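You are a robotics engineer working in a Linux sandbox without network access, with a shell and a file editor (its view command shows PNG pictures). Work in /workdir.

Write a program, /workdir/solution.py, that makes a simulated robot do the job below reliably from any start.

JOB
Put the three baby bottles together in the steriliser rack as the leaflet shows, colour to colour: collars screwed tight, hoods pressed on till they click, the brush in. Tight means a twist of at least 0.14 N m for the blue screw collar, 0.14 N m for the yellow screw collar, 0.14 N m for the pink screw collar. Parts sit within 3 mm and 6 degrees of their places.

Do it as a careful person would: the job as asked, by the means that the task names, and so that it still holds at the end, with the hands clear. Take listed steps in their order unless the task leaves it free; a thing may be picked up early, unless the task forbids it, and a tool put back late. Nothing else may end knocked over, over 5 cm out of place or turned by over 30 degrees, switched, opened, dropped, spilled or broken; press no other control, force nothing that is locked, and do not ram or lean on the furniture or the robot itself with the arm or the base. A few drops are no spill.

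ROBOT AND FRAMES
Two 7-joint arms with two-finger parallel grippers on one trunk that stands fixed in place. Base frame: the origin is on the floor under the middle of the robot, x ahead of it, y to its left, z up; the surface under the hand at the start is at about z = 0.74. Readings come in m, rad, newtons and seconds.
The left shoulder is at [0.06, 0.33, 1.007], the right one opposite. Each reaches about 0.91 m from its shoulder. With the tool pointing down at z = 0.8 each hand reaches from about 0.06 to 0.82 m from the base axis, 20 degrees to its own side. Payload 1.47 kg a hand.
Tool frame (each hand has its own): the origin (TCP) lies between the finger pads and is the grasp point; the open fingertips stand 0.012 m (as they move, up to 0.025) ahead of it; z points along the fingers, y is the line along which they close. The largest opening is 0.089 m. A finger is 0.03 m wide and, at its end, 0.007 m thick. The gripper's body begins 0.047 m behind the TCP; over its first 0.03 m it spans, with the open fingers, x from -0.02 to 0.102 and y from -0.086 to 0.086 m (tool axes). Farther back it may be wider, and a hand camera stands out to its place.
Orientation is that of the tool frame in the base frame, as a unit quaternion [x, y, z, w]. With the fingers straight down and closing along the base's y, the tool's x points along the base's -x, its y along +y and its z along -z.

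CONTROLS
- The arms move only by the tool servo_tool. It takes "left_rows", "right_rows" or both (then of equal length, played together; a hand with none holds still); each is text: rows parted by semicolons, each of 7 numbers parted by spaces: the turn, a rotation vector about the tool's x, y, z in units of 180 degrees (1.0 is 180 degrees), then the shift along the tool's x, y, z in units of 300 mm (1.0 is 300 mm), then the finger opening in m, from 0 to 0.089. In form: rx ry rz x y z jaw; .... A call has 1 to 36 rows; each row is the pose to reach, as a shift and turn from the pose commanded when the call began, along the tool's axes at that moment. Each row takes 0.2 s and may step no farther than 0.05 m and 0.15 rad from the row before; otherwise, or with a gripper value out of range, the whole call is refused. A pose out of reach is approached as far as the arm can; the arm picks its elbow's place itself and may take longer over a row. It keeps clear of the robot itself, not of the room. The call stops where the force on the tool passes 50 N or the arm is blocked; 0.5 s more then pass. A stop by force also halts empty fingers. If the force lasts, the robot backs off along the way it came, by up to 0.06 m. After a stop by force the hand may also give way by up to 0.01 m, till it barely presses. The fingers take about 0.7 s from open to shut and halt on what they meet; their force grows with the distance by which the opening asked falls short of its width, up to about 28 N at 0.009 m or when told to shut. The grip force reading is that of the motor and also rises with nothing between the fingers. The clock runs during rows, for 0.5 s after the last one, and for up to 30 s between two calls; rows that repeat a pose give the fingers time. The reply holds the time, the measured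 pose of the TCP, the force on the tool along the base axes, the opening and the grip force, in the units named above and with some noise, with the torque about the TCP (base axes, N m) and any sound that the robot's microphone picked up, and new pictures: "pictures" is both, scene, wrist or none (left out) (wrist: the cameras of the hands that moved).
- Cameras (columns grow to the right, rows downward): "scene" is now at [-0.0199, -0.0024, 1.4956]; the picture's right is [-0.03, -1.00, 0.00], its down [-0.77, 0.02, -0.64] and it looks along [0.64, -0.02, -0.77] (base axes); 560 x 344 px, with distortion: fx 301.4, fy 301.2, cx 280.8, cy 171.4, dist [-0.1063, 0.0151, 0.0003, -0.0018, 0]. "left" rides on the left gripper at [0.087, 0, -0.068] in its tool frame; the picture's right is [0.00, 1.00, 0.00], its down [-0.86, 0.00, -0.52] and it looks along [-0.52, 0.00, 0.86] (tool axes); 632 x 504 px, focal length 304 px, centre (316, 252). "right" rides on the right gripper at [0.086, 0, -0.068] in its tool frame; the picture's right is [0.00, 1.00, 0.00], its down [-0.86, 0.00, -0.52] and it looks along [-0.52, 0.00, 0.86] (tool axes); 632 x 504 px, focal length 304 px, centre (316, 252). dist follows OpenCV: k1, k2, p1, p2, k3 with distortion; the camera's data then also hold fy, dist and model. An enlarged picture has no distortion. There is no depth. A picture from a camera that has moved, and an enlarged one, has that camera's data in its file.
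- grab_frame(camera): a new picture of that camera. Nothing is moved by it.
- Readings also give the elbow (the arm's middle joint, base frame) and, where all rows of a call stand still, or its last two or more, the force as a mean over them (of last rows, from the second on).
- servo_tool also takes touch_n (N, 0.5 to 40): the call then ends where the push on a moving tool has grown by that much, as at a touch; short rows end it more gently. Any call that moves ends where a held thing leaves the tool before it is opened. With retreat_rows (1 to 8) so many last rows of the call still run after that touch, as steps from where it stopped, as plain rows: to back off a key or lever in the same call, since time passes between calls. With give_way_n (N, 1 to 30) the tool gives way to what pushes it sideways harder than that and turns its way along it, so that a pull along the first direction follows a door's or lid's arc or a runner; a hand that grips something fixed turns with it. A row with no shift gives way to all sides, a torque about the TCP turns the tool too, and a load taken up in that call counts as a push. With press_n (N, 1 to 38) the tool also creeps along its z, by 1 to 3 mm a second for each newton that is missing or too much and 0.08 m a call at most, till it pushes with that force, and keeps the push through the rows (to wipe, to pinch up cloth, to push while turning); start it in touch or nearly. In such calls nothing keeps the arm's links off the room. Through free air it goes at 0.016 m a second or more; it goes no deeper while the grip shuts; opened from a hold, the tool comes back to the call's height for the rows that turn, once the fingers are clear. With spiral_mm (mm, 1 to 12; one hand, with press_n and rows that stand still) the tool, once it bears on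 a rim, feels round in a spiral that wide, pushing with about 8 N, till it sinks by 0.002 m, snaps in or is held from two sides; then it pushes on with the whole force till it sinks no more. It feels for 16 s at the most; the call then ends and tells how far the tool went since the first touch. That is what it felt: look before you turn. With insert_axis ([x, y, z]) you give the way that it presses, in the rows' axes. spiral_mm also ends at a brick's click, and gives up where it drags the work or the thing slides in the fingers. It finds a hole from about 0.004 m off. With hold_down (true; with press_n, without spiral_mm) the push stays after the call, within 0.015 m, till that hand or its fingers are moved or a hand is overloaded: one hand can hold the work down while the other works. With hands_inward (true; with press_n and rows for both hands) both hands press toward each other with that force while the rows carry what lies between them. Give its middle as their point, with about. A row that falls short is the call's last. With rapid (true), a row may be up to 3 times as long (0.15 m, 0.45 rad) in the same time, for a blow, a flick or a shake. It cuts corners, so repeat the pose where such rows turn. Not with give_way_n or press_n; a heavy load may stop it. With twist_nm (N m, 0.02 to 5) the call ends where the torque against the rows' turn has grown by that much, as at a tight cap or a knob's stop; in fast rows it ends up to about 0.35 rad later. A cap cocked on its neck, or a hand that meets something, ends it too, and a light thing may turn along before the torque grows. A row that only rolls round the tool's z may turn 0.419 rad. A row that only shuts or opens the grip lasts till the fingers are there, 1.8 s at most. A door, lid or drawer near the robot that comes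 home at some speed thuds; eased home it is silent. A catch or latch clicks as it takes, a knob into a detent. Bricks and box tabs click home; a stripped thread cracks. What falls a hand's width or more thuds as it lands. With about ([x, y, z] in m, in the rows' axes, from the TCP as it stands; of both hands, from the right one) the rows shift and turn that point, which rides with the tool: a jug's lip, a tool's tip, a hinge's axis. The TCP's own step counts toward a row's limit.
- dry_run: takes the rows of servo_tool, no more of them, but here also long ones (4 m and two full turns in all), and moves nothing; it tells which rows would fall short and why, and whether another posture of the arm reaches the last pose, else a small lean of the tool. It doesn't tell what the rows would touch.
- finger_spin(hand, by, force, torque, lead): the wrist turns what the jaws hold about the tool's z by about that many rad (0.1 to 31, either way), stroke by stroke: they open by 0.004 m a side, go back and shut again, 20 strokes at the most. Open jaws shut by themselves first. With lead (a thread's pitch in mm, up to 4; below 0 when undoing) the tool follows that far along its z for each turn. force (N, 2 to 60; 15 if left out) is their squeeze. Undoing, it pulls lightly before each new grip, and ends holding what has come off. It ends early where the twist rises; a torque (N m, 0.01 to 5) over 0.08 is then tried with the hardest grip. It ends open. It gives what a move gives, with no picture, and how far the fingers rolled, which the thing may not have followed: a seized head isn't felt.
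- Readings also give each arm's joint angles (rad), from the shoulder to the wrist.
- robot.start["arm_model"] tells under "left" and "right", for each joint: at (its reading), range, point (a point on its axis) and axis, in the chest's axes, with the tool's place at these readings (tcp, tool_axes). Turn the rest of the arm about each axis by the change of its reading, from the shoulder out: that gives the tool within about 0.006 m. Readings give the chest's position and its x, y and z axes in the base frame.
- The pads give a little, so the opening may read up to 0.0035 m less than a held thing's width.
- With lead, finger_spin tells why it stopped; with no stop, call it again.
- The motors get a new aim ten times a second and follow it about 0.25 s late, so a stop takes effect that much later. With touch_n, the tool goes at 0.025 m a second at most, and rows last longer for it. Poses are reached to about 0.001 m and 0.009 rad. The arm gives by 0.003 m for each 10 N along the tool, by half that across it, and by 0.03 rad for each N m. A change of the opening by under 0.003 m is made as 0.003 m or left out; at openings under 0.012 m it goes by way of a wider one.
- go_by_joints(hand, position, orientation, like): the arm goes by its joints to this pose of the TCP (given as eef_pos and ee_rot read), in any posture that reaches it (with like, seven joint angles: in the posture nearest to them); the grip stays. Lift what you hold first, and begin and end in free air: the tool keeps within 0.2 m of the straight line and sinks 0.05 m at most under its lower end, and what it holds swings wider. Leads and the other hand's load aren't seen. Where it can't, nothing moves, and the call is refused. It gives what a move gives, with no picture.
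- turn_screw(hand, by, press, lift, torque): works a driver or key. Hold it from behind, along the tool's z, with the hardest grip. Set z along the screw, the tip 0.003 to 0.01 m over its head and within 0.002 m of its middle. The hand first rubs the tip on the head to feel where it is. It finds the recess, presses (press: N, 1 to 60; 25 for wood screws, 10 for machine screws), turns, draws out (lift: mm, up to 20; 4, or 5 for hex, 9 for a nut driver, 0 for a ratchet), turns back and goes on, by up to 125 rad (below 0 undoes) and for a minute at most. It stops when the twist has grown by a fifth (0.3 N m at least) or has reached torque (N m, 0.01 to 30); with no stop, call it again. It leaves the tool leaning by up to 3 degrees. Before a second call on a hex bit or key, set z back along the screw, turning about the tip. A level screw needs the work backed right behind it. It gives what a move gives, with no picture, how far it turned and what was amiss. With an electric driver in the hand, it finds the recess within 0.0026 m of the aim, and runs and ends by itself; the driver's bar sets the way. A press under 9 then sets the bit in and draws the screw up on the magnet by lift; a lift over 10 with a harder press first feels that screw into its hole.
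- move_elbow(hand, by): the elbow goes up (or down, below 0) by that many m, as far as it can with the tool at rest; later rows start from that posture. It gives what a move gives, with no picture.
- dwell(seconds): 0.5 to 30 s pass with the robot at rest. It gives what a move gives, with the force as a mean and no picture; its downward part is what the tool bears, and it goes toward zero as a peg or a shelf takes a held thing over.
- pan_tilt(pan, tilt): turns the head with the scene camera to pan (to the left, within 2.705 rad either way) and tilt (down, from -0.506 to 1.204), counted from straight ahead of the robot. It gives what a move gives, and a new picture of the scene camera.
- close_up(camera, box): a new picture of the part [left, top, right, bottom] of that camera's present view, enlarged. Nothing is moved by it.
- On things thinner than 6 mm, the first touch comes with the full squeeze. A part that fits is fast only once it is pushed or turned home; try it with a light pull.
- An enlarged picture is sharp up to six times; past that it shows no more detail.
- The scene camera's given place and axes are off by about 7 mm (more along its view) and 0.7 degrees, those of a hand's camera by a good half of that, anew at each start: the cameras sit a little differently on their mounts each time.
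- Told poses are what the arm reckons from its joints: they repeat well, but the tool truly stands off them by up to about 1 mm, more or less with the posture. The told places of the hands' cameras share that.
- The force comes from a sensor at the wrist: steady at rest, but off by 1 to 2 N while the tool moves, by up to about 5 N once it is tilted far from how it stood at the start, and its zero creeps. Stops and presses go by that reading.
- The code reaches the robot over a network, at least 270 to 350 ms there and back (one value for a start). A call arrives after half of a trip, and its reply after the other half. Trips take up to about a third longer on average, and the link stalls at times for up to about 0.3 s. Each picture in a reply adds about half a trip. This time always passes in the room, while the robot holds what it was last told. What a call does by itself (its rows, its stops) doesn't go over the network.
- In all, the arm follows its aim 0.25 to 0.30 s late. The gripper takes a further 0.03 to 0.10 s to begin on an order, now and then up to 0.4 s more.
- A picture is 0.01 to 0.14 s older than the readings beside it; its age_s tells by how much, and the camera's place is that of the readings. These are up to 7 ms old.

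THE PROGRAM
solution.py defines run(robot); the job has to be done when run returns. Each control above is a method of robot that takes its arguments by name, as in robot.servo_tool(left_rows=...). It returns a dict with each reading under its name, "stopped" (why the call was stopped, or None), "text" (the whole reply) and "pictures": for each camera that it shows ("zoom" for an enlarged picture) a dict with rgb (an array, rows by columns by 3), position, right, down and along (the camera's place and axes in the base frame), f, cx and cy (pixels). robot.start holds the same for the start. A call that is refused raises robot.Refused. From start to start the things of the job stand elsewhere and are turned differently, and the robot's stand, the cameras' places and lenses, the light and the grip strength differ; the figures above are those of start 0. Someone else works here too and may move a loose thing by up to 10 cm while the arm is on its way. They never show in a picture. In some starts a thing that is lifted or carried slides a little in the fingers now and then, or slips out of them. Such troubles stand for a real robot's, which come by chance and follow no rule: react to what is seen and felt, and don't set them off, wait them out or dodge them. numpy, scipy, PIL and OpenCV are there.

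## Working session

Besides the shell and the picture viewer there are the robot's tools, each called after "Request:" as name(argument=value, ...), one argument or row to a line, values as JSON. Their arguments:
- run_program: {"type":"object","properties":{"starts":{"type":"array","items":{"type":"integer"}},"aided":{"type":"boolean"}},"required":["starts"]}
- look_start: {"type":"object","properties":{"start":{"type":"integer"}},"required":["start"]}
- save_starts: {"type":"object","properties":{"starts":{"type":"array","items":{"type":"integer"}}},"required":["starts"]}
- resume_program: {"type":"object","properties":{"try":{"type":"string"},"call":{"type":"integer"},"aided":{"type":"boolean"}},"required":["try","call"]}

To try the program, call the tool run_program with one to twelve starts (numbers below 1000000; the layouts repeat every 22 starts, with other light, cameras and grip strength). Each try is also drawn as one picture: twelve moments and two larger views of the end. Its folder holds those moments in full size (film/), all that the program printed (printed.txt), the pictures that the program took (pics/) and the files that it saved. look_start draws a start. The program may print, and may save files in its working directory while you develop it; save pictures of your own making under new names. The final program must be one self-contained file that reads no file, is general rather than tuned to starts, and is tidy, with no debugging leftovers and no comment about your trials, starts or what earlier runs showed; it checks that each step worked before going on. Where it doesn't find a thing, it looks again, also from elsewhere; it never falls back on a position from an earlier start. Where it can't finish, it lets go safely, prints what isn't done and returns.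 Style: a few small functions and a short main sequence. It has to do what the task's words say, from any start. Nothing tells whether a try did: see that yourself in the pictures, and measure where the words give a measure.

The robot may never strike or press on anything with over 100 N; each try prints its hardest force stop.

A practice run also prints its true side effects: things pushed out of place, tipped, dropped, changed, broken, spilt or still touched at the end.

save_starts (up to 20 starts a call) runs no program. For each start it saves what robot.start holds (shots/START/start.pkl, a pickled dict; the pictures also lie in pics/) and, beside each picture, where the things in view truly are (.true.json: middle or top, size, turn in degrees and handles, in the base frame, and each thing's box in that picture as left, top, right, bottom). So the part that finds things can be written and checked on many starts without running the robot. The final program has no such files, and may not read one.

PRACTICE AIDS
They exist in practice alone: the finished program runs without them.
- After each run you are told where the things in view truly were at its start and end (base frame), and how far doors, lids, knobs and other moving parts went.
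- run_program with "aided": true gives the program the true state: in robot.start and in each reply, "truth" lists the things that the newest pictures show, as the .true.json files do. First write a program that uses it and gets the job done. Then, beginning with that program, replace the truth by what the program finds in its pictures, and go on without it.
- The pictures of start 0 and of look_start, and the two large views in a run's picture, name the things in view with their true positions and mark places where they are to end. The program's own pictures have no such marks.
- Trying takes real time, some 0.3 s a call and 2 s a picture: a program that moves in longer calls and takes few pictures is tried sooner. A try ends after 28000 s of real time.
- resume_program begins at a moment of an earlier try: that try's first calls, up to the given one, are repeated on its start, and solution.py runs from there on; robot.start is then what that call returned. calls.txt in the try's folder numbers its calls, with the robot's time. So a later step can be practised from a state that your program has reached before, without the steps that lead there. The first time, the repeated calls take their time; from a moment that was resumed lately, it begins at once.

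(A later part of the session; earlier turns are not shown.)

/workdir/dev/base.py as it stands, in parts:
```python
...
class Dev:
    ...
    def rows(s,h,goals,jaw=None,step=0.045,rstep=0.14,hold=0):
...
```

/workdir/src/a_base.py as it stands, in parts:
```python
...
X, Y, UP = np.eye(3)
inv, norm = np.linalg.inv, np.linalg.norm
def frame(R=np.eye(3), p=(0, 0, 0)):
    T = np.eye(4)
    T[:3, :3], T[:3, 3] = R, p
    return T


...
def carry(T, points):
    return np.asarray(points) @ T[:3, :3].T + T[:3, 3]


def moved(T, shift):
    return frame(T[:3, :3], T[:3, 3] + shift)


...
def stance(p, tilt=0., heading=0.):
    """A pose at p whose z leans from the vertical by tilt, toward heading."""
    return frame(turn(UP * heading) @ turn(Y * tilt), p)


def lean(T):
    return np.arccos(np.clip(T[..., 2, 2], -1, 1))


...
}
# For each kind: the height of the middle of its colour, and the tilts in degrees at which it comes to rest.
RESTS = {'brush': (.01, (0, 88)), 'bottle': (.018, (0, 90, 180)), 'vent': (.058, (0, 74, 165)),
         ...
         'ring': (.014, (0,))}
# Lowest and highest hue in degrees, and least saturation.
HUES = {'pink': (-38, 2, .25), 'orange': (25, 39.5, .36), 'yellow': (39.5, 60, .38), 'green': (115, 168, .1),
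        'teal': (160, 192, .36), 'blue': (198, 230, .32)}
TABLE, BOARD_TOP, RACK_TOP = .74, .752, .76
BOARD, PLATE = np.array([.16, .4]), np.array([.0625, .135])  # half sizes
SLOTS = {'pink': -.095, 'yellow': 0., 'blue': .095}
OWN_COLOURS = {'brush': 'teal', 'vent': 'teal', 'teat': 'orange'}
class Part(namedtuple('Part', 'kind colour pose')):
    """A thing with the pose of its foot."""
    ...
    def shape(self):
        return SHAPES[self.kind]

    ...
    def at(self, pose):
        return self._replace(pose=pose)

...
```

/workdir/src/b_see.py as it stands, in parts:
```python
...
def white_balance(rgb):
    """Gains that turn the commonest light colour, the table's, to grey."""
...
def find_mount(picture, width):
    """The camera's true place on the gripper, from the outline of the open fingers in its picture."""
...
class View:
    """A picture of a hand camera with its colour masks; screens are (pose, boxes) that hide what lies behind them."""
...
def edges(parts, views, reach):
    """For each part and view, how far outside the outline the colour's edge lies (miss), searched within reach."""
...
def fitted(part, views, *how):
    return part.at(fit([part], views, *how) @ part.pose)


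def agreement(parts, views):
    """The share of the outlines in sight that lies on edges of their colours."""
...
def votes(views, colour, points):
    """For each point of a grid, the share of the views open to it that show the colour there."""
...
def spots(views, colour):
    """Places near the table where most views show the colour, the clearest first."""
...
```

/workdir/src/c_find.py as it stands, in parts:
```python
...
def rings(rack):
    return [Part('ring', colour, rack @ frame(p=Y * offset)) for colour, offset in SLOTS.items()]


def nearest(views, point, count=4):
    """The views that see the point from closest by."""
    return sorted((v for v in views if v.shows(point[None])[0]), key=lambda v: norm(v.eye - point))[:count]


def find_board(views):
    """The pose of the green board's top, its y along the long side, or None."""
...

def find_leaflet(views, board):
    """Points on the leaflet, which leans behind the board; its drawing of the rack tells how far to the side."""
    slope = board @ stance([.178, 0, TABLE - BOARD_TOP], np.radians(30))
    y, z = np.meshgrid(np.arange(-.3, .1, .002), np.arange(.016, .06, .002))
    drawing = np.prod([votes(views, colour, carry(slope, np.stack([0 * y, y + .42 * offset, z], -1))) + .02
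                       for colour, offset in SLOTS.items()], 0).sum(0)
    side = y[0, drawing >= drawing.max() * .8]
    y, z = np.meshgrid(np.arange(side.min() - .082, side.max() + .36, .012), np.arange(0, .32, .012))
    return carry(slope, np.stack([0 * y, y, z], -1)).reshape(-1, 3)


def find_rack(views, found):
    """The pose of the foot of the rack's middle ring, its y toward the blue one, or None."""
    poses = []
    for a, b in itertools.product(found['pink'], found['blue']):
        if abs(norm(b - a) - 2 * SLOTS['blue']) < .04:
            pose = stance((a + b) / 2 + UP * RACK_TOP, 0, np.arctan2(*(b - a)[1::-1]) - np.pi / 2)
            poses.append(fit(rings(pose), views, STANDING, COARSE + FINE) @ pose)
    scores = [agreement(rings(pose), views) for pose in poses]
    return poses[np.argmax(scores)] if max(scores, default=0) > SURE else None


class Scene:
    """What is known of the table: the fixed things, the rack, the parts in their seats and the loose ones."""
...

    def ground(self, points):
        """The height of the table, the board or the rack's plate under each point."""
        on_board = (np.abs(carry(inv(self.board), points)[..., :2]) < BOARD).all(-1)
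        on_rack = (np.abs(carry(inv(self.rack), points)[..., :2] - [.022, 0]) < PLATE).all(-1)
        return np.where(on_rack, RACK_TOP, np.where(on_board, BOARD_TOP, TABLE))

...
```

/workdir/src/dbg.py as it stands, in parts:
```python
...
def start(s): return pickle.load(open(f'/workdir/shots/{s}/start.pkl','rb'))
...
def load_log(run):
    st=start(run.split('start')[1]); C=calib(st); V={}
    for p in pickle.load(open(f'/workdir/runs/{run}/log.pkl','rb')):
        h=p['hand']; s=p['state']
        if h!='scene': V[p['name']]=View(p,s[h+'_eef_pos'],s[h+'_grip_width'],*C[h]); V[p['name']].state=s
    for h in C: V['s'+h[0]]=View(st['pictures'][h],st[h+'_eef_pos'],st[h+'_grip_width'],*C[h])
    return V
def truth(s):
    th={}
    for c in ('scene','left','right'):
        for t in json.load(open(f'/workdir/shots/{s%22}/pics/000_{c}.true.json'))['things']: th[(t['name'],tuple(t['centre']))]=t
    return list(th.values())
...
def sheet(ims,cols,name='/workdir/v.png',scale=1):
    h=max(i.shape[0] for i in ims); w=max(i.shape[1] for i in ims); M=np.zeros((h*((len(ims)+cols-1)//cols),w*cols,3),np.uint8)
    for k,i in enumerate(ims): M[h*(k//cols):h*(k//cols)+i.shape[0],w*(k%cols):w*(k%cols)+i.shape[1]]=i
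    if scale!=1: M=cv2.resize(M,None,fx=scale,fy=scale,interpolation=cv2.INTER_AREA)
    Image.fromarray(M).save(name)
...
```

View /workdir/v.png

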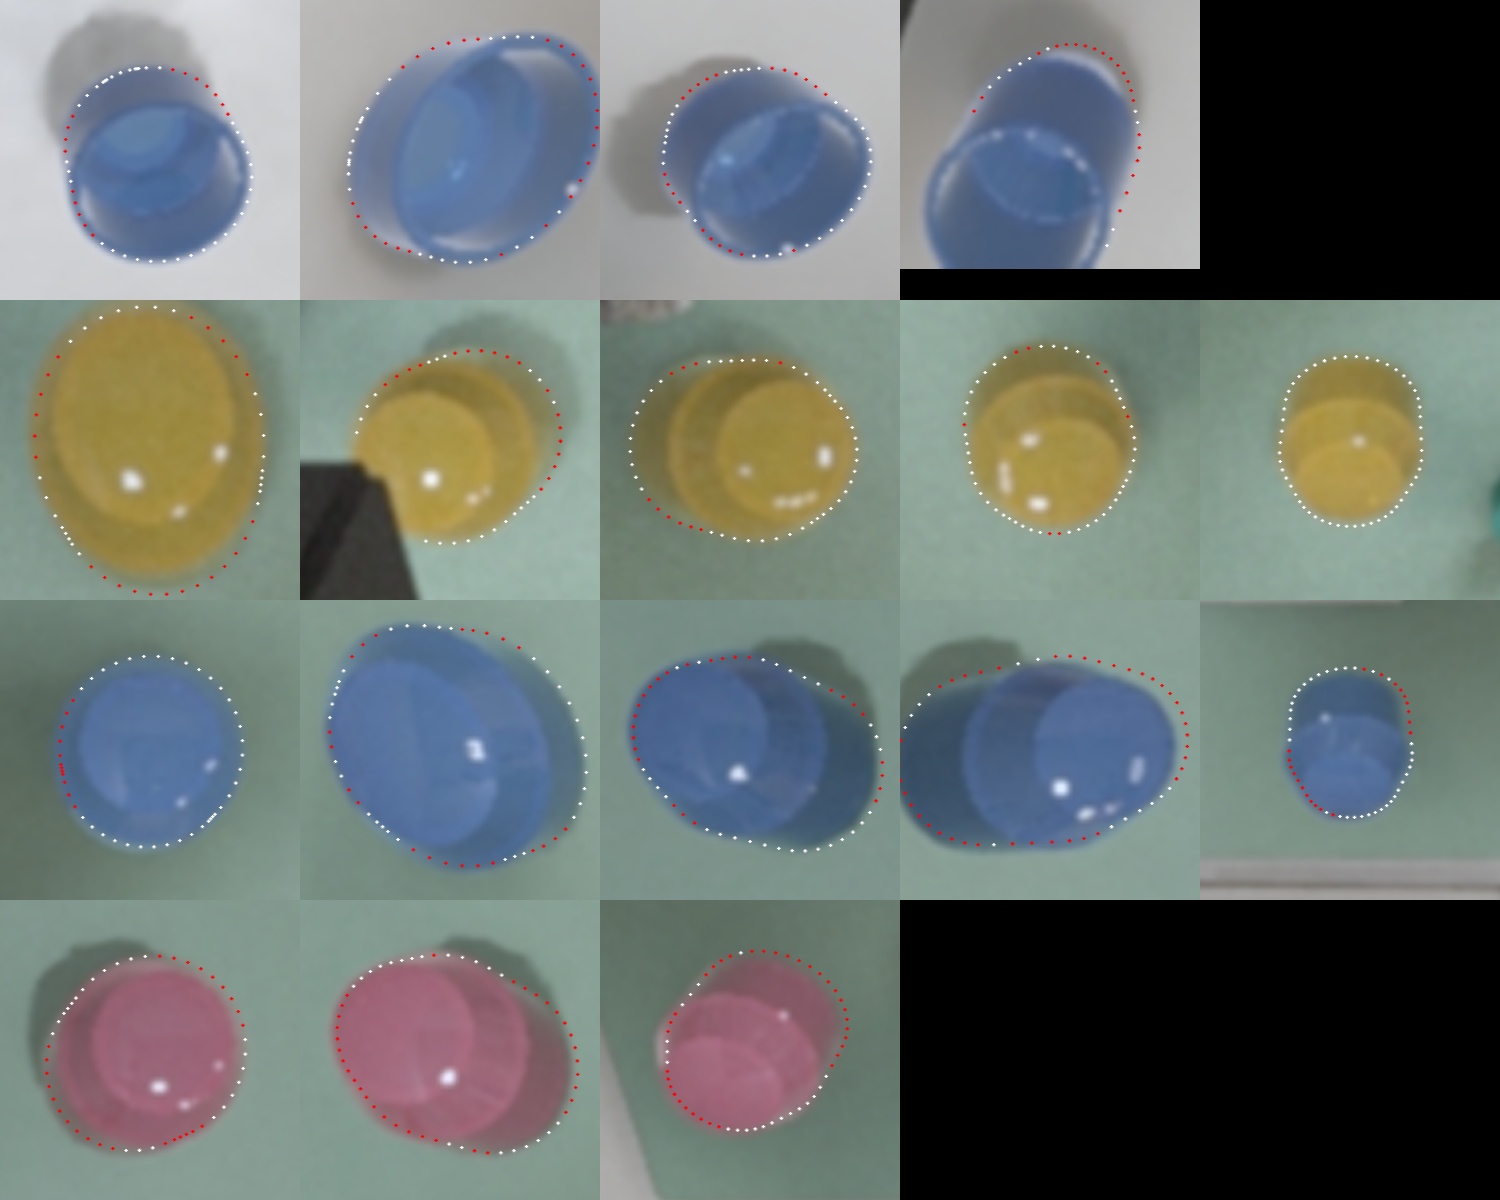

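```bash
cd /workdir; src/py <<'E'
import copy
for s in SURVEYS:
    VV=load_log(f'008_start{s}'); V=list(VV.values())
    parts=[]
    for t in truth(s):
        k,c=kc(t)
        if k in('collar','teat','bottle','vent') and t['tilt']<2:
            parts.append(Part(k,c,stance(t['centre'])@frame(p=-UP*SHAPES[k].height/2)))
    B=find_board(V); parts+=rings(frame(p=[.543,round((B[1,3]-.003)/.05)*.05+.003,.76]))
    for h in 'lr':
        names=[n for n in VV if n[1]==h]; rows=[]; tag=[]
        for n in names:
            v=VV[n]
            for e in edges(parts,[v],.003):
                q=(e.points-v.eye)@v.axes
                def px(q,f=0,k=0):
                    a=q[:,:2]/q[:,2:]; return a*v.focal*(1+f+k*(a**2).sum(1,keepdims=True))
                J=[px(q-a*1e-4) for a in np.eye(3)]+[px(q-np.cross(a,q)*1e-4) for a in np.eye(3)]+[px(q,f=1e-4),px(q,k=1e-4)]
                J=np.array([((j-px(q))*e.normals).sum(1)/1e-4 for j in J]).T
                rows.append(np.c_[J,e.miss*e.scale][e.found]); tag+=[n]*e.found.sum()
        R=np.vstack(rows); tag=np.array(tag); out=[]
        for m in (6,8):
            x=least_squares(lambda x:R[:,:m]@x-R[:,8],np.zeros(m),loss='cauchy',f_scale=.5,x_scale=.001).x
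            out.append((x*1000,np.median(np.abs(R[:,:m]@x-R[:,8]))))
        print(s,h,f'{V[0].focal:.0f}',f'{np.median(np.abs(R[:,8])):.2f}',np.round(out[0][0],1),f'{out[0][1]:.2f}',np.round(out[1][0],1),f'{out[1][1]:.2f}',[round(float(np.median(np.abs(R[tag==n,:8]@x-R[tag==n,8]))),2) for n in names])
print({k:v for k,v in start(3)['pictures']['left'].items() if k!='rgb'})
E
```

```text
0 l 304 0.77 [-0.7  0.  -0.2  3.4  2.4 -2.6] 0.30 [-0.6 -0.  -0.4  3.2  2.3 -2.6  1.  -0.4] 0.30 [0.3, 0.33, 0.42, 0.25, 0.24]
0 r 304 0.61 [-0.4 -0.8  0.4 -4.5  1.1 -0.3] 0.32 [-0.4 -0.9  0.2 -4.7  1.2 -0.3  0.3  0.9] 0.31 [0.44, 0.38, 0.26, 0.35, 0.22]
1 l 304 0.33 [ 0.4 -0.6  0.3 -1.7 -1.2 -0.4] 0.28 [ 0.4 -0.6 -0.1 -1.8 -1.1 -0.4 -0.3  2.4] 0.26 [0.27, 0.22, 0.37, 0.27, 0.23]
1 r 304 0.32 [ 0.  -0.4  0.3 -0.8  0.1 -0.2] 0.32 [ 0.1 -0.3  0.9 -0.4 -0.1 -0.1 -1.5 -0.6] 0.32 [0.32, 0.36, 0.33, 0.38, 0.25]
2 l 304 0.48 [ 0.2 -0.2 -0.1  0.3  1.3 -1.2] 0.24 [ 0.1 -0.   1.   0.8  1.7 -1.2 -3.4  0.2] 0.24 [0.25, 0.21, 0.28, 0.36, 0.21]
2 r 304 0.45 [ 0.7 -0.7  0.2 -1.5 -1.7  0.9] 0.42 [ 0.5 -0.8 -0.5 -1.8 -1.3  0.9  1.7  0.5] 0.42 [0.4, 0.53, 0.43, 0.38, 0.35]
3 l 304 0.82 [-0.3 -0.3 -0.2  1.5  3.4 -1.8] 0.26 [-0.1 -0.5 -1.2  1.   3.  -1.8  3.7 -0.9] 0.25 [0.22, 0.23, 0.33, 0.26, 0.24]
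3 r 304 0.48 [-0.1 -0.8  0.8 -2.9  0.7 -0.7] 0.35 [-0.3 -0.9  0.3 -3.3  1.3 -0.6  2.7 -1.6] 0.35 [0.4, 0.36, 0.31, 0.35, 0.31]
5 l 304 0.61 [ 0.2 -1.1 -0.1 -0.5 -1.3 -1. ] 0.28 [ 0.3 -1.4 -1.3 -1.4 -1.6 -0.9  3.5  0.5] 0.27 [0.21, 0.39, 0.31, 0.28, 0.24]
5 r 304 1.04 [ 1.8  1.5  1.8  5.9 -2.3  2.6] 0.63 [ 1.9  1.7  3.1  6.5 -2.6  2.7 -1.1 -4.1] 0.59 [0.9, 0.92, 0.52, 0.35, 0.42]
10 l 304 0.37 [ 0.1 -1.1 -0.  -1.8 -0.7 -0.5] 0.31 [ 0.1 -1.  -0.6 -1.6 -0.7 -0.5  0.5  1.9] 0.30 [0.27, 0.28, 0.38, 0.23, 0.3]
10 r 304 0.87 [-1.2 -0.8 -1.6 -1.   3.   3.4] 0.64 [-1.2 -0.7 -1.3 -0.5  2.8  3.3  0.7 -2.6] 0.65 [0.71, 0.66, 0.6, 0.74, 0.58]
12 l 304 0.52 [ 0.2 -0.9 -0.1 -2.4  0.7 -3.2] 0.28 [ 0.4 -1.6 -2.5 -4.3 -0.1 -2.9  6.7  0.1] 0.27 [0.23, 0.5, 0.29, 0.42, 0.24]
12 r 304 0.54 [ 0.5 -0.6  0.8 -3.2 -1.7 -0.8] 0.36 [ 0.5 -0.7 -0.  -3.4 -2.  -0.8  0.8  3. ] 0.35 [0.51, 0.4, 0.24, 0.38, 0.27]
13 l 304 0.60 [ 0.7 -0.1 -0.9  1.2 -1.4  2. ] 0.39 [ 1.  -0.1 -0.6  1.1 -2.3  1.9  1.1 -3.6] 0.37 [0.33, 0.39, 0.47, 0.49, 0.29]
13 r 304 0.35 [-0.5 -0.   0.4 -0.3  0.7 -0.5] 0.36 [-0.4  0.1  1.2  0.1  0.3 -0.4 -1.8 -0.7] 0.35 [0.46, 0.38, 0.32, 0.6, 0.27]
15 l 304 0.44 [ 0.4 -0.2  0.3  0.5 -2.2 -1.7] 0.29 [ 0.4 -0.5 -0.8 -0.3 -2.3 -1.7  3.   0.6] 0.29 [0.23, 0.36, 0.38, 0.24, 0.24]
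15 r 304 0.29 [-0.  -0.4 -0.4 -1.  -0.2 -1.1] 0.24 [ 0.1 -0.3  0.3 -0.7 -0.5 -1.1 -2.1 -0.1] 0.24 [0.25, 0.24, 0.3, 0.48, 0.19]
18 l 304 0.37 [ 0.6 -0.5  0.  -1.7 -1.3  1.1] 0.31 [ 0.7 -0.7 -0.9 -2.3 -1.6  1.1  3.7 -1.5] 0.30 [0.32, 0.35, 0.36, 0.25, 0.26]
18 r 304 0.84 [ 0.5  0.4  0.5  4.8 -0.7  1. ] 0.34 [ 0.5  0.5  0.9  4.9 -0.8  1.1 -0.6 -0.8] 0.34 [0.43, 0.4, 0.39, 0.44, 0.23]
19 l 304 0.55 [ 0.7 -0.4 -0.6 -0.2 -0.7  2.3] 0.41 [ 0.9 -0.7 -2.9 -1.3 -1.2  2.4  6.4  0.7] 0.40 [0.27, 0.45, 0.49, 0.49, 0.35]
19 r 304 0.73 [ 1.2 -0.4  0.4 -0.7 -5.7  3.8] 0.39 [ 1.2 -0.4  0.7 -0.6 -5.7  3.8 -0.5 -0.5] 0.39 [0.44, 0.44, 0.3, 0.43, 0.33]
21 l 304 0.56 [ 0.3 -0.1  0.2  1.5 -2.  -3.9] 0.35 [ 0.4 -0.5 -1.2  0.3 -2.5 -3.8  4.4 -0.2] 0.34 [0.51, 0.31, 0.44, 0.43, 0.28]
21 r 304 0.54 [ 0.4 -1.4  1.3 -4.2 -1.3  0.6] 0.36 [ 0.4 -1.4  1.4 -4.1 -1.4  0.7 -0.7  0.5] 0.36 [0.44, 0.46, 0.35, 0.43, 0.24]
{'position': array([0.3478, 0.1589, 1.1325]), 'right': array([-0.0009,  1.    ,  0.0013]), 'down': array([0.8558, 0.0002, 0.5173]), 'along': array([ 0.5173,  0.0015, -0.8558]), 'f': 303.9, 'cx': 316.0, 'cy': 252.0, 'age_s': 0.03}
```

```bash
cd /workdir; src/py <<'E'
ims=[]
for s in SURVEYS:
    V=list(load_log(f'008_start{s}').values()); B=find_board(V)
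    slope = B @ stance([.178, 0, TABLE - BOARD_TOP], np.radians(30))
    z,y=np.meshgrid(np.arange(.12,-.0,-.001),np.arange(.15,-.3,-.001),indexing='ij')
    P=carry(slope,np.stack([0*y,y,z],-1))
    im=np.stack([votes(V,c,P) for c in('pink','yellow','blue')],-1); ims.append((np.clip(im,0,1)*255).astype(np.uint8))
sheet(ims,3)
E
```

```text
(no output)
```

View /workdir/v.png

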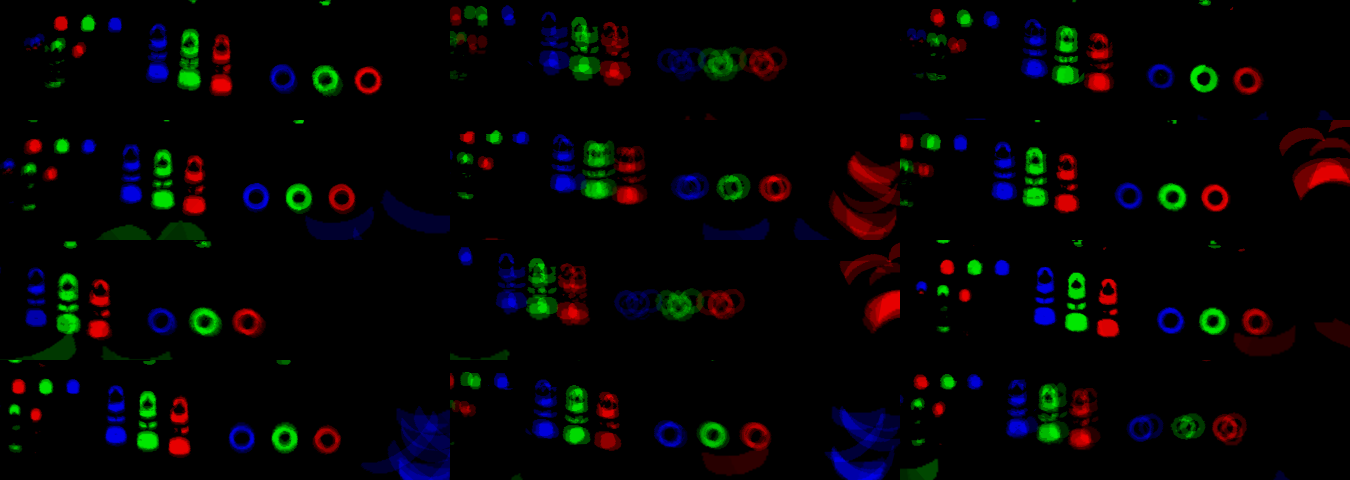

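```bash
cd /workdir; python3 - <<'E'
p='src/c_find.py'; s=open(p).read()
i=s.index('def find_leaflet'); j=s.index('def find_rack')
s=s[:i]+'''def find_leaflet(views, board):
    """Points on the leaflet, which leans behind the board; the three bottles drawn on it mark its middle."""
    slope = board @ stance([.176, 0, TABLE - BOARD_TOP], np.radians(30))
    y, z = np.meshgrid(np.arange(-.15, .2, .002), np.arange(.025, .11, .002))
    drawn = np.prod([votes(views, colour, carry(slope, np.stack([0 * y, y + offset / 3, z], -1))).mean(0) + .02
                     for colour, offset in SLOTS.items()], 0)
    middle = y[0, drawn >= drawn.max() * .9]
    y, z = np.meshgrid(np.arange(middle.min() - .215, middle.max() + .225, .012), np.arange(0, .32, .012))
    return carry(slope, np.stack([0 * y, y, z], -1)).reshape(-1, 3)


'''+s[j:]
i=s.index('    def ground(')
s=s[:i]+'''    def ground(self, points, margin=0.):
        """The height of the table, the board or the rack's plate under each point."""
        on_board = (np.abs(carry(inv(self.board), points)[..., :2]) < BOARD + margin).all(-1)
        on_rack = (np.abs(carry(inv(self.rack), points)[..., :2] - [.022, 0]) < PLATE + margin).all(-1)
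        return np.where(on_rack, RACK_TOP, np.where(on_board, BOARD_TOP, TABLE))

    def gap(self, part, margin=0.):
        points = part.points
        return (points[:, 2] - self.ground(points, margin)).min()

    def score(self, part, views):
        """How well the part agrees with the views, and with resting on the ground."""
        astray = max(self.gap(part, .004), -self.gap(part, -.004)) - .002
        return agreement([part], views) - np.clip(30 * astray, 0, .2) + .12 * (np.sin(lean(part.pose)) < .01)

    def explain(self, kind, colour, spot, views, flat):
        """The score and the pose of the best guess at a part over the spot: one that stands flat, or one that lies."""
        tried = []
        for tilt, aside, height in (rest for rest in RESTS[kind] if flat == (rest[0] % 180 == 0)):
            for heading in np.arange(0, 360, 30 if not flat else 60 if aside else 360):
                part = Part(kind, colour, stance(spot, *np.radians([tilt, heading])) @ frame(p=[aside, 0, -height]))
                part = part.at(moved(part.pose, -UP * self.gap(part, -.004)))
                part = fitted(part, views[:3], STANDING if flat else RESTING, COARSE)
                tried.append((self.score(part, views), part))
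        tried = [fitted(part, views, STANDING if flat else FREE, COARSE[-1:] + FINE) for _, part in best(tried, 3)]
        return best([(self.score(part, views), part) for part in tried], 1)

    def candidates(self, colour, spot, views):
        views, found = nearest(views, spot + UP * (BOARD_TOP + .02)), []
        for flat in (True, False):
            if not any(score > .82 for score, _ in found):
                found += [pair for kind in kinds_of(colour) for pair in self.explain(kind, colour, spot, views, flat)]
        return found

    def may_hold_part(self, spot):
        """Whether the spot lies on the table, off the leaflet and outside the rack's rings."""
        return (abs(carry(inv(self.board), spot)[1]) < .585 and norm((self.leaflet - spot)[:, :2], axis=1).min() > .012
                and all(norm((ring.pose[:3, 3] - spot)[:2]) > .03 for ring in rings(self.rack)))

    def find_parts(self, views, found):
        """Fills in the loose parts, no more of a kind and colour than the set has."""
        pairs = [pair for colour, places in found.items() for spot in filter(self.may_hold_part, places)
                 for pair in self.candidates(colour, spot, views)]
        self.loose = []
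        for score, part in best(pairs):
            alike = [other for other in self.loose if other.colour == part.colour]
            room = sum(other.kind == part.kind for other in alike) < (3 if part.kind in ('vent', 'teat') else 1)
            if score > SURE and room and not any(overlap(part, other) for other in alike):
                self.loose.append(part)
'''
s=s.replace('''def nearest(''','''def kinds_of(colour):
    return [kind for kind in RESTS if OWN_COLOURS.get(kind, colour if colour in SLOTS else None) == colour]


def best(pairs, count=None):
    return sorted(pairs, key=lambda pair: -pair[0])[:count]


def overlap(a, b):
    """Whether two guesses explain the same patch of colour."""
    a, b = (carry(part.pose, part.shape.faces[part.shape.coloured, ::4].reshape(-1, 3)) for part in (a, b))
    return (norm(a[:, None] - b, axis=2).min(1) < .008).mean() > .2


def nearest(''')
open(p,'w').write(s)
p='src/a_base.py'; s=open(p).read()
i=s.index('# For each kind: the height'); j=s.index('# Lowest and highest hue')
s=s[:i]+'''# The ways each kind comes to rest: its tilt in degrees, and where its colour shows most (off the axis, height).
RESTS = {'brush': [(0, 0, .01), (88, 0, .01)],
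         'bottle': [(0, .012, .018), (180, .012, .076), (90, 0, .025), (90, 0, .045), (90, 0, .07)],
         'vent': [(0, 0, .058), (74, 0, .055), (140, 0, .058)],
         'teat': [(0, 0, .013), (25, 0, .013), (111, 0, .013)],
         'collar': [(0, 0, .014), (180, 0, .014), (25, 0, .014), (90, 0, .014), (155, 0, .014)],
         'hood': [(0, 0, .019), (180, 0, .019), (25, 0, .019), (90, 0, .019)]}
'''+s[j:]
open(p,'w').write(s)
E
cat > /tmp/t_det.py <<'E'
import sys
for s in SS:
    V=list(load_log(f'008_start{s}').values()); t0=time.time()
    S={c:spots(V,c) for c in HUES if c!='green'}
    sc=Scene(); sc.board=find_board(V); sc.leaflet=find_leaflet(V,sc.board); sc.rack=find_rack(V,S); sc.find_parts(V,S)
    out=[]
    for t in truth(s):
        k,c=kc(t)
        if k in('rack','other'): continue
        C=[p for p in sc.loose if (p.kind,p.colour)==(k,c)]
        if not C: out.append(f'{k}{c} MISSING'); continue
        p=min(C,key=lambda p:norm(p.middle-t['centre'])); e=norm(p.middle-t['centre'])*1000; dt=np.degrees(lean(p.pose))-t['tilt']
        a=sc.score(p,nearest(V,p.middle))
        out.append(f"{k[:2]}{t['tilt']}:{a:.2f}"+(f'[{e:.0f}mm {dt:.0f}]' if e>3 or abs(dt)>4 else ''))
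    print(s,f"{time.time()-t0:.0f}s leaf {sc.leaflet[:,1].mean()-sc.board[1,3]:.3f} {np.ptp(sc.leaflet[:,1]):.3f}",len(sc.loose),' '.join(out),flush=True)
E
(echo "SS=SURVEYS[:6]"; cat /tmp/t_det.py) | OMP_NUM_THREADS=1 src/py > /tmp/o1 2>&1 & (echo "SS=SURVEYS[6:]"; cat /tmp/t_det.py) | OMP_NUM_THREADS=1 src/py > /tmp/o2 2>&1; wait; cat /tmp/o1 /tmp/o2
```

```text
0 33s leaf -0.043 0.432 16 bo90:0.85 ve74:0.60 te0:0.87 bo0:0.71 ve0:0.85 te0:0.89 bo0:0.75 ve74:0.82 te0:0.70 br0:0.79 co0:0.95 ho0:0.77 co20:0.81 ho0:0.78 co24:0.83 ho0:0.60[3mm 8]
1 15s leaf 0.017 0.432 16 bo0:1.02 ve74:0.84 te30:0.85 bo0:0.90 ve74:0.86 te111:0.90 bo0:0.87 ve0:0.97 te0:1.05 br0:0.94 co0:0.94 ho0:0.94 co19:0.89 ho0:0.77 co0:0.88 ho0:0.82
2 21s leaf -0.017 0.432 16 bo0:1.02 ve74:0.81 te0:0.94 bo0:0.86 ve74:0.86 te23:0.86 bo0:0.92 ve0:0.94 te0:1.01 br0:0.89 co22:0.83 ho0:0.92 co0:0.91 ho23:0.76[0mm -5] co19:0.80 ho28:0.80
3 24s leaf -0.017 0.432 16 bo0:1.02 ve86:0.73 te0:0.68 bo0:0.85 ve74:0.66 te0:0.82 bo0:0.91 ve86:0.62 te28:0.80 br0:0.65 co27:0.79 ho0:0.76 co0:0.95 ho0:0.76 co0:0.92 ho0:0.75
5 26s leaf 0.003 0.432 16 bo0:0.97 ve74:0.79 te0:0.90 bo0:0.93 ve62:0.81[3mm 1] te22:0.91 bo0:0.72[4mm 0] ve74:0.85 te0:0.82[3mm 2] br0:0.53[3mm 0] co0:0.92 ho0:0.80 co21:0.85[4mm 1] ho0:0.81[5mm 6] co22:0.87[3mm -2] ho0:0.68[5mm 7]
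10 19s leaf 0.011 0.432 16 bo0:0.95 ve62:0.85 te28:0.93 bo0:0.95 ve62:0.85 te0:0.98 bo90:0.76[4mm 0] ve86:0.83 te0:0.98 br0:0.85 co0:0.91 ho0:0.94 co0:0.91 ho0:0.77 co0:0.91 ho0:0.64
12 30s leaf 0.079 0.432 16 bo0:0.79 ve74:0.88 te0:0.94 bo0:0.89 ve74:0.82 te0:0.74 bo0:0.82 ve74:0.82 te111:0.87 br0:0.81 co0:0.92 ho0:0.80 co20:0.82 ho26:0.65 co26:0.81 ho0:0.79
13 23s leaf 0.059 0.432 16 bo0:0.97 ve74:0.66 te37:0.88 bo0:0.85 ve74:0.80 te0:0.98 bo90:0.88 ve74:0.78 te0:1.00 br0:0.72 co21:0.82 ho22:0.76 co0:0.94 ho0:0.87 co0:0.93 ho0:0.65
15 27s leaf -0.025 0.444 16 bo0:1.00 ve62:0.89 bo0:1.01 ve74:0.78 te23:0.85 bo0:0.90 ve74:0.88 te0:0.71 br0:0.87 co0:1.00 ho27:0.80 co18:0.88 ho23:0.83 co22:0.85 ho0:0.79
18 27s leaf -0.001 0.432 16 bo0:0.50[15mm 0] ve74:0.88 te0:1.04 bo90:0.96 ve74:0.91 te0:1.04 bo0:0.75 ve62:0.89 te0:0.91 br0:0.76 co0:0.89[5mm 1] ho0:1.00 co0:0.86 ho0:0.66 co0:0.91 ho0:0.78
19 25s leaf 0.023 0.432 16 bo0:0.71 ve74:0.86 te0:0.86 bo0:0.79 ve74:0.85 te35:0.91 bo0:0.72 ve67:0.84 te0:0.89 br0:0.77 co0:0.85 ho180:0.74 co0:0.89 ho0:0.67 co20:0.75 ho0:0.78
21 18s leaf -0.001 0.432 16 bo0:1.01 ve74:0.87 te27:0.90[3mm -0] bo0:0.95 ve86:0.79[3mm 1] te0:0.94 bo0:0.76 ve86:0.70 te0:0.95 br0:0.91 co0:0.93 ho0:0.93 co0:0.93 ho0:0.75 co0:0.85 ho0:0.76
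```

```bash
cd /workdir; cat > /tmp/t_cal.py <<'E'
def ba(V,parts):
    rows=[]
    for v in V:
        for e in edges(parts,[v],.004):
            q=(e.points-v.eye)@v.axes
            px=lambda q:q[:,:2]/q[:,2:]*v.focal
            J=[px(q-a*1e-4) for a in np.eye(3)]+[px(q-np.cross(a,q)*1e-4) for a in np.eye(3)]
            J=np.array([((j-px(q))*e.normals).sum(1)/1e-4 for j in J]).T
            rows.append(np.c_[J,e.miss*e.scale][e.found])
    R=np.vstack(rows)
    x=least_squares(lambda x:R[:,:6]@x-R[:,6],np.zeros(6),loss='cauchy',f_scale=.5,x_scale=.001).x
    return f'{np.median(np.abs(R[:,6])):.2f} {np.round(x*1000,1)} {np.median(np.abs(R[:,:6]@x-R[:,6])):.2f}'
for s in SURVEYS:
    st=start(s); L=pickle.load(open(f'runs/008_start{s}/log.pkl','rb'))
    parts=[]
    for t in truth(s):
        k,c=kc(t)
        if k in('collar','teat','bottle','vent') and t['tilt']<2:
            parts.append(Part(k,c,stance(t['centre'])@frame(p=-UP*SHAPES[k].height/2)))
    B=find_board(list(load_log(f'008_start{s}').values())); parts+=rings(frame(p=[.543,round((B[1,3]-.003)/.05)*.05+.003,.76]))
    for h in('left','right'):
        P=[(p,p['state'][h+'_eef_pos'],p['state'][h+'_grip_width']) for p in L if p['hand']==h]+[(st['pictures'][h],st[h+'_eef_pos'],st[h+'_grip_width'])]
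        g=white_balance(P[-1][0]['rgb']); out=[]
        for m in (find_mount(P[-1][0],P[-1][2]),find_mount(dict(P[0][0],rgb=np.median([p[0]['rgb'] for p in P],0)),np.mean([p[2] for p in P]))):
            out.append(ba([View(*p,m,g) for p in P],parts))
        print(s,h[0],' | '.join(out),[p[2] for p in P],[p[0]['age_s'] for p in P])
E
src/py < /tmp/t_cal.py
```

```text
0 l 0.83 [-0.7 -0.  -0.2  3.4  2.4 -2.7] 0.31 | 0.95 [-0.5  0.1 -0.3  4.3  1.9 -2.1] 0.31 [0.0887, 0.0887, 0.0887, 0.0887, 0.0887] [0.023, 0.039, 0.023, 0.038, 0.017]
0 r 0.64 [-0.4 -0.8  0.5 -4.5  1.2 -0.3] 0.34 | 0.93 [-0.7 -0.8  0.6 -5.4  3.9 -1. ] 0.37 [0.0887, 0.0887, 0.0887, 0.0887, 0.0887] [0.051, 0.032, 0.05, 0.032, 0.044]
1 l 0.34 [ 0.4 -0.6  0.4 -1.8 -1.2 -0.4] 0.29 | 0.44 [ 0.3 -0.7  0.4 -3.1 -0.5  0.1] 0.29 [0.0887, 0.0887, 0.0887, 0.0887, 0.0887] [0.04, 0.047, 0.026, 0.031, 0.048]
1 r 0.34 [ 0.  -0.4  0.3 -0.8  0.1 -0.2] 0.33 | 0.34 [ 0.  -0.4  0.4 -1.1  0.  -0.2] 0.33 [0.0887, 0.0887, 0.0887, 0.0887, 0.0887] [0.019, 0.026, 0.039, 0.044, 0.027]
2 l 0.50 [ 0.3 -0.2 -0.1  0.2  1.3 -1.3] 0.25 | 0.48 [ 0.3 -0.2 -0.1  0.4  1.1 -1.2] 0.25 [0.0888, 0.0888, 0.0888, 0.0888, 0.0888] [0.042, 0.032, 0.024, 0.033, 0.043]
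2 r 0.47 [ 0.7 -0.8  0.2 -1.6 -1.7  1. ] 0.43 | 0.48 [ 0.6 -0.7  0.2 -1.  -1.   0.9] 0.43 [0.0888, 0.0888, 0.0888, 0.0888, 0.0888] [0.046, 0.035, 0.027, 0.036, 0.047]
3 l 0.86 [-0.2 -0.4 -0.3  1.4  3.5 -1.9] 0.27 | 0.43 [ 0.1 -0.6 -0.1 -1.1  1.5 -1.1] 0.28 [0.0888, 0.0888, 0.0888, 0.0888, 0.0888] [0.018, 0.019, 0.034, 0.019, 0.03]
3 r 0.51 [-0.1 -0.8  0.9 -3.   0.8 -0.7] 0.37 | 0.59 [-0.4 -0.7  0.9 -2.1  3.  -1.8] 0.38 [0.0888, 0.0888, 0.0888, 0.0888, 0.0888] [0.022, 0.023, 0.038, 0.023, 0.034]
5 l 0.64 [ 0.2 -1.2 -0.1 -0.6 -1.3 -1. ] 0.29 | 0.63 [ 0.5 -1.3 -0.  -1.7 -3.1 -0.2] 0.30 [0.0888, 0.0888, 0.0888, 0.0888, 0.0888] [0.033, 0.041, 0.043, 0.047, 0.026]
5 r 1.10 [ 1.9  1.4  1.9  5.7 -2.4  2.7] 0.66 | 1.09 [ 1.8  1.4  2.   5.1 -1.3  2.9] 0.66 [0.0888, 0.0888, 0.0888, 0.0888, 0.0888] [0.03, 0.037, 0.039, 0.043, 0.023]
10 l 0.39 [ 0.2 -1.1  0.  -1.8 -0.7 -0.6] 0.32 | 0.41 [ 0.2 -1.1  0.  -2.1 -1.3 -0.4] 0.32 [0.0887, 0.0887, 0.0887, 0.0887, 0.0887] [0.025, 0.03, 0.024, 0.031, 0.052]
10 r 0.91 [-1.3 -0.9 -1.6 -1.2  3.1  3.7] 0.66 | 0.93 [-1.3 -0.7 -1.7 -0.3  4.1  3. ] 0.67 [0.0887, 0.0887, 0.0887, 0.0887, 0.0887] [0.045, 0.05, 0.044, 0.051, 0.038]
12 l 0.54 [ 0.2 -0.9 -0.1 -2.5  0.7 -3.3] 0.29 | 0.69 [ 0.2 -1.  -0.  -4.3  1.  -3.3] 0.30 [0.089, 0.089, 0.089, 0.089, 0.089] [0.104, 0.084, 0.105, 0.076, 0.09]
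12 r 0.57 [ 0.5 -0.6  0.9 -3.3 -1.8 -0.8] 0.37 | 0.55 [ 0.2 -0.5  0.9 -2.8  0.3 -1.2] 0.38 [0.089, 0.089, 0.089, 0.089, 0.089] [0.106, 0.086, 0.107, 0.078, 0.092]
13 l 0.63 [ 0.8 -0.1 -1.   1.3 -1.6  2. ] 0.40 | 0.61 [ 0.9 -0.1 -1.   1.2 -2.2  2.1] 0.40 [0.0888, 0.0888, 0.0888, 0.0888, 0.0888] [0.029, 0.026, 0.045, 0.053, 0.056]
13 r 0.38 [-0.5  0.   0.5 -0.2  0.8 -0.5] 0.38 | 0.87 [-0.8 -0.2  0.9 -3.5  3.9 -1.3] 0.44 [0.0888, 0.0888, 0.0888, 0.0888, 0.0888] [0.045, 0.042, 0.028, 0.036, 0.039]
15 l 0.46 [ 0.4 -0.3  0.3  0.4 -2.3 -1.8] 0.30 | 0.51 [ 0.5 -0.3  0.4 -0.2 -2.8 -1.4] 0.31 [0.0889, 0.0889, 0.0889, 0.0889, 0.0889] [0.041, 0.019, 0.035, 0.022, 0.044]
15 r 0.31 [-0.  -0.4 -0.4 -1.  -0.2 -1.2] 0.25 | 0.31 [-0.  -0.4 -0.4 -1.2 -0.4 -1.3] 0.25 [0.0889, 0.0889, 0.0889, 0.0889, 0.0889] [0.024, 0.036, 0.018, 0.039, 0.027]
18 l 0.39 [ 0.6 -0.5  0.  -1.7 -1.4  1.1] 0.33 | 0.49 [ 0.7 -0.6  0.1 -2.5 -2.2  1.7] 0.34 [0.0888, 0.0888, 0.0888, 0.0888, 0.0888] [0.024, 0.024, 0.027, 0.051, 0.041]
18 r 0.88 [ 0.5  0.3  0.5  4.6 -0.7  1.2] 0.35 | 0.87 [0.4 0.3 0.6 4.4 0.5 0.8] 0.35 [0.0888, 0.0888, 0.0888, 0.0888, 0.0888] [0.041, 0.041, 0.044, 0.034, 0.024]
19 l 0.58 [ 0.8 -0.4 -0.7 -0.2 -0.9  2.4] 0.43 | 0.58 [ 0.9 -0.4 -0.7 -0.5 -1.4  2.6] 0.42 [0.0889, 0.0889, 0.0889, 0.0889, 0.0889] [0.034, 0.038, 0.042, 0.038, 0.019]
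19 r 0.78 [ 1.2 -0.5  0.4 -0.9 -5.8  4. ] 0.40 | 0.59 [ 0.3 -0.8  0.5 -1.4  1.2  1.5] 0.38 [0.0889, 0.0889, 0.0889, 0.0889, 0.0889] [0.018, 0.021, 0.026, 0.022, 0.036]
21 l 0.58 [ 0.3 -0.1  0.3  1.6 -2.1 -4.1] 0.37 | 0.56 [ 0.5 -0.1  0.3  1.1 -2.9 -3.3] 0.37 [0.0888, 0.0888, 0.0888, 0.0888, 0.0888] [0.141, 0.124, 0.142, 0.116, 0.129]
21 r 0.57 [ 0.3 -1.5  1.4 -4.5 -1.3  0.7] 0.37 | 0.52 [ 0.1 -1.5  1.3 -3.3  1.1  0.3] 0.37 [0.0888, 0.0888, 0.0888, 0.0888, 0.0888] [0.114, 0.13, 0.115, 0.122, 0.135]
```

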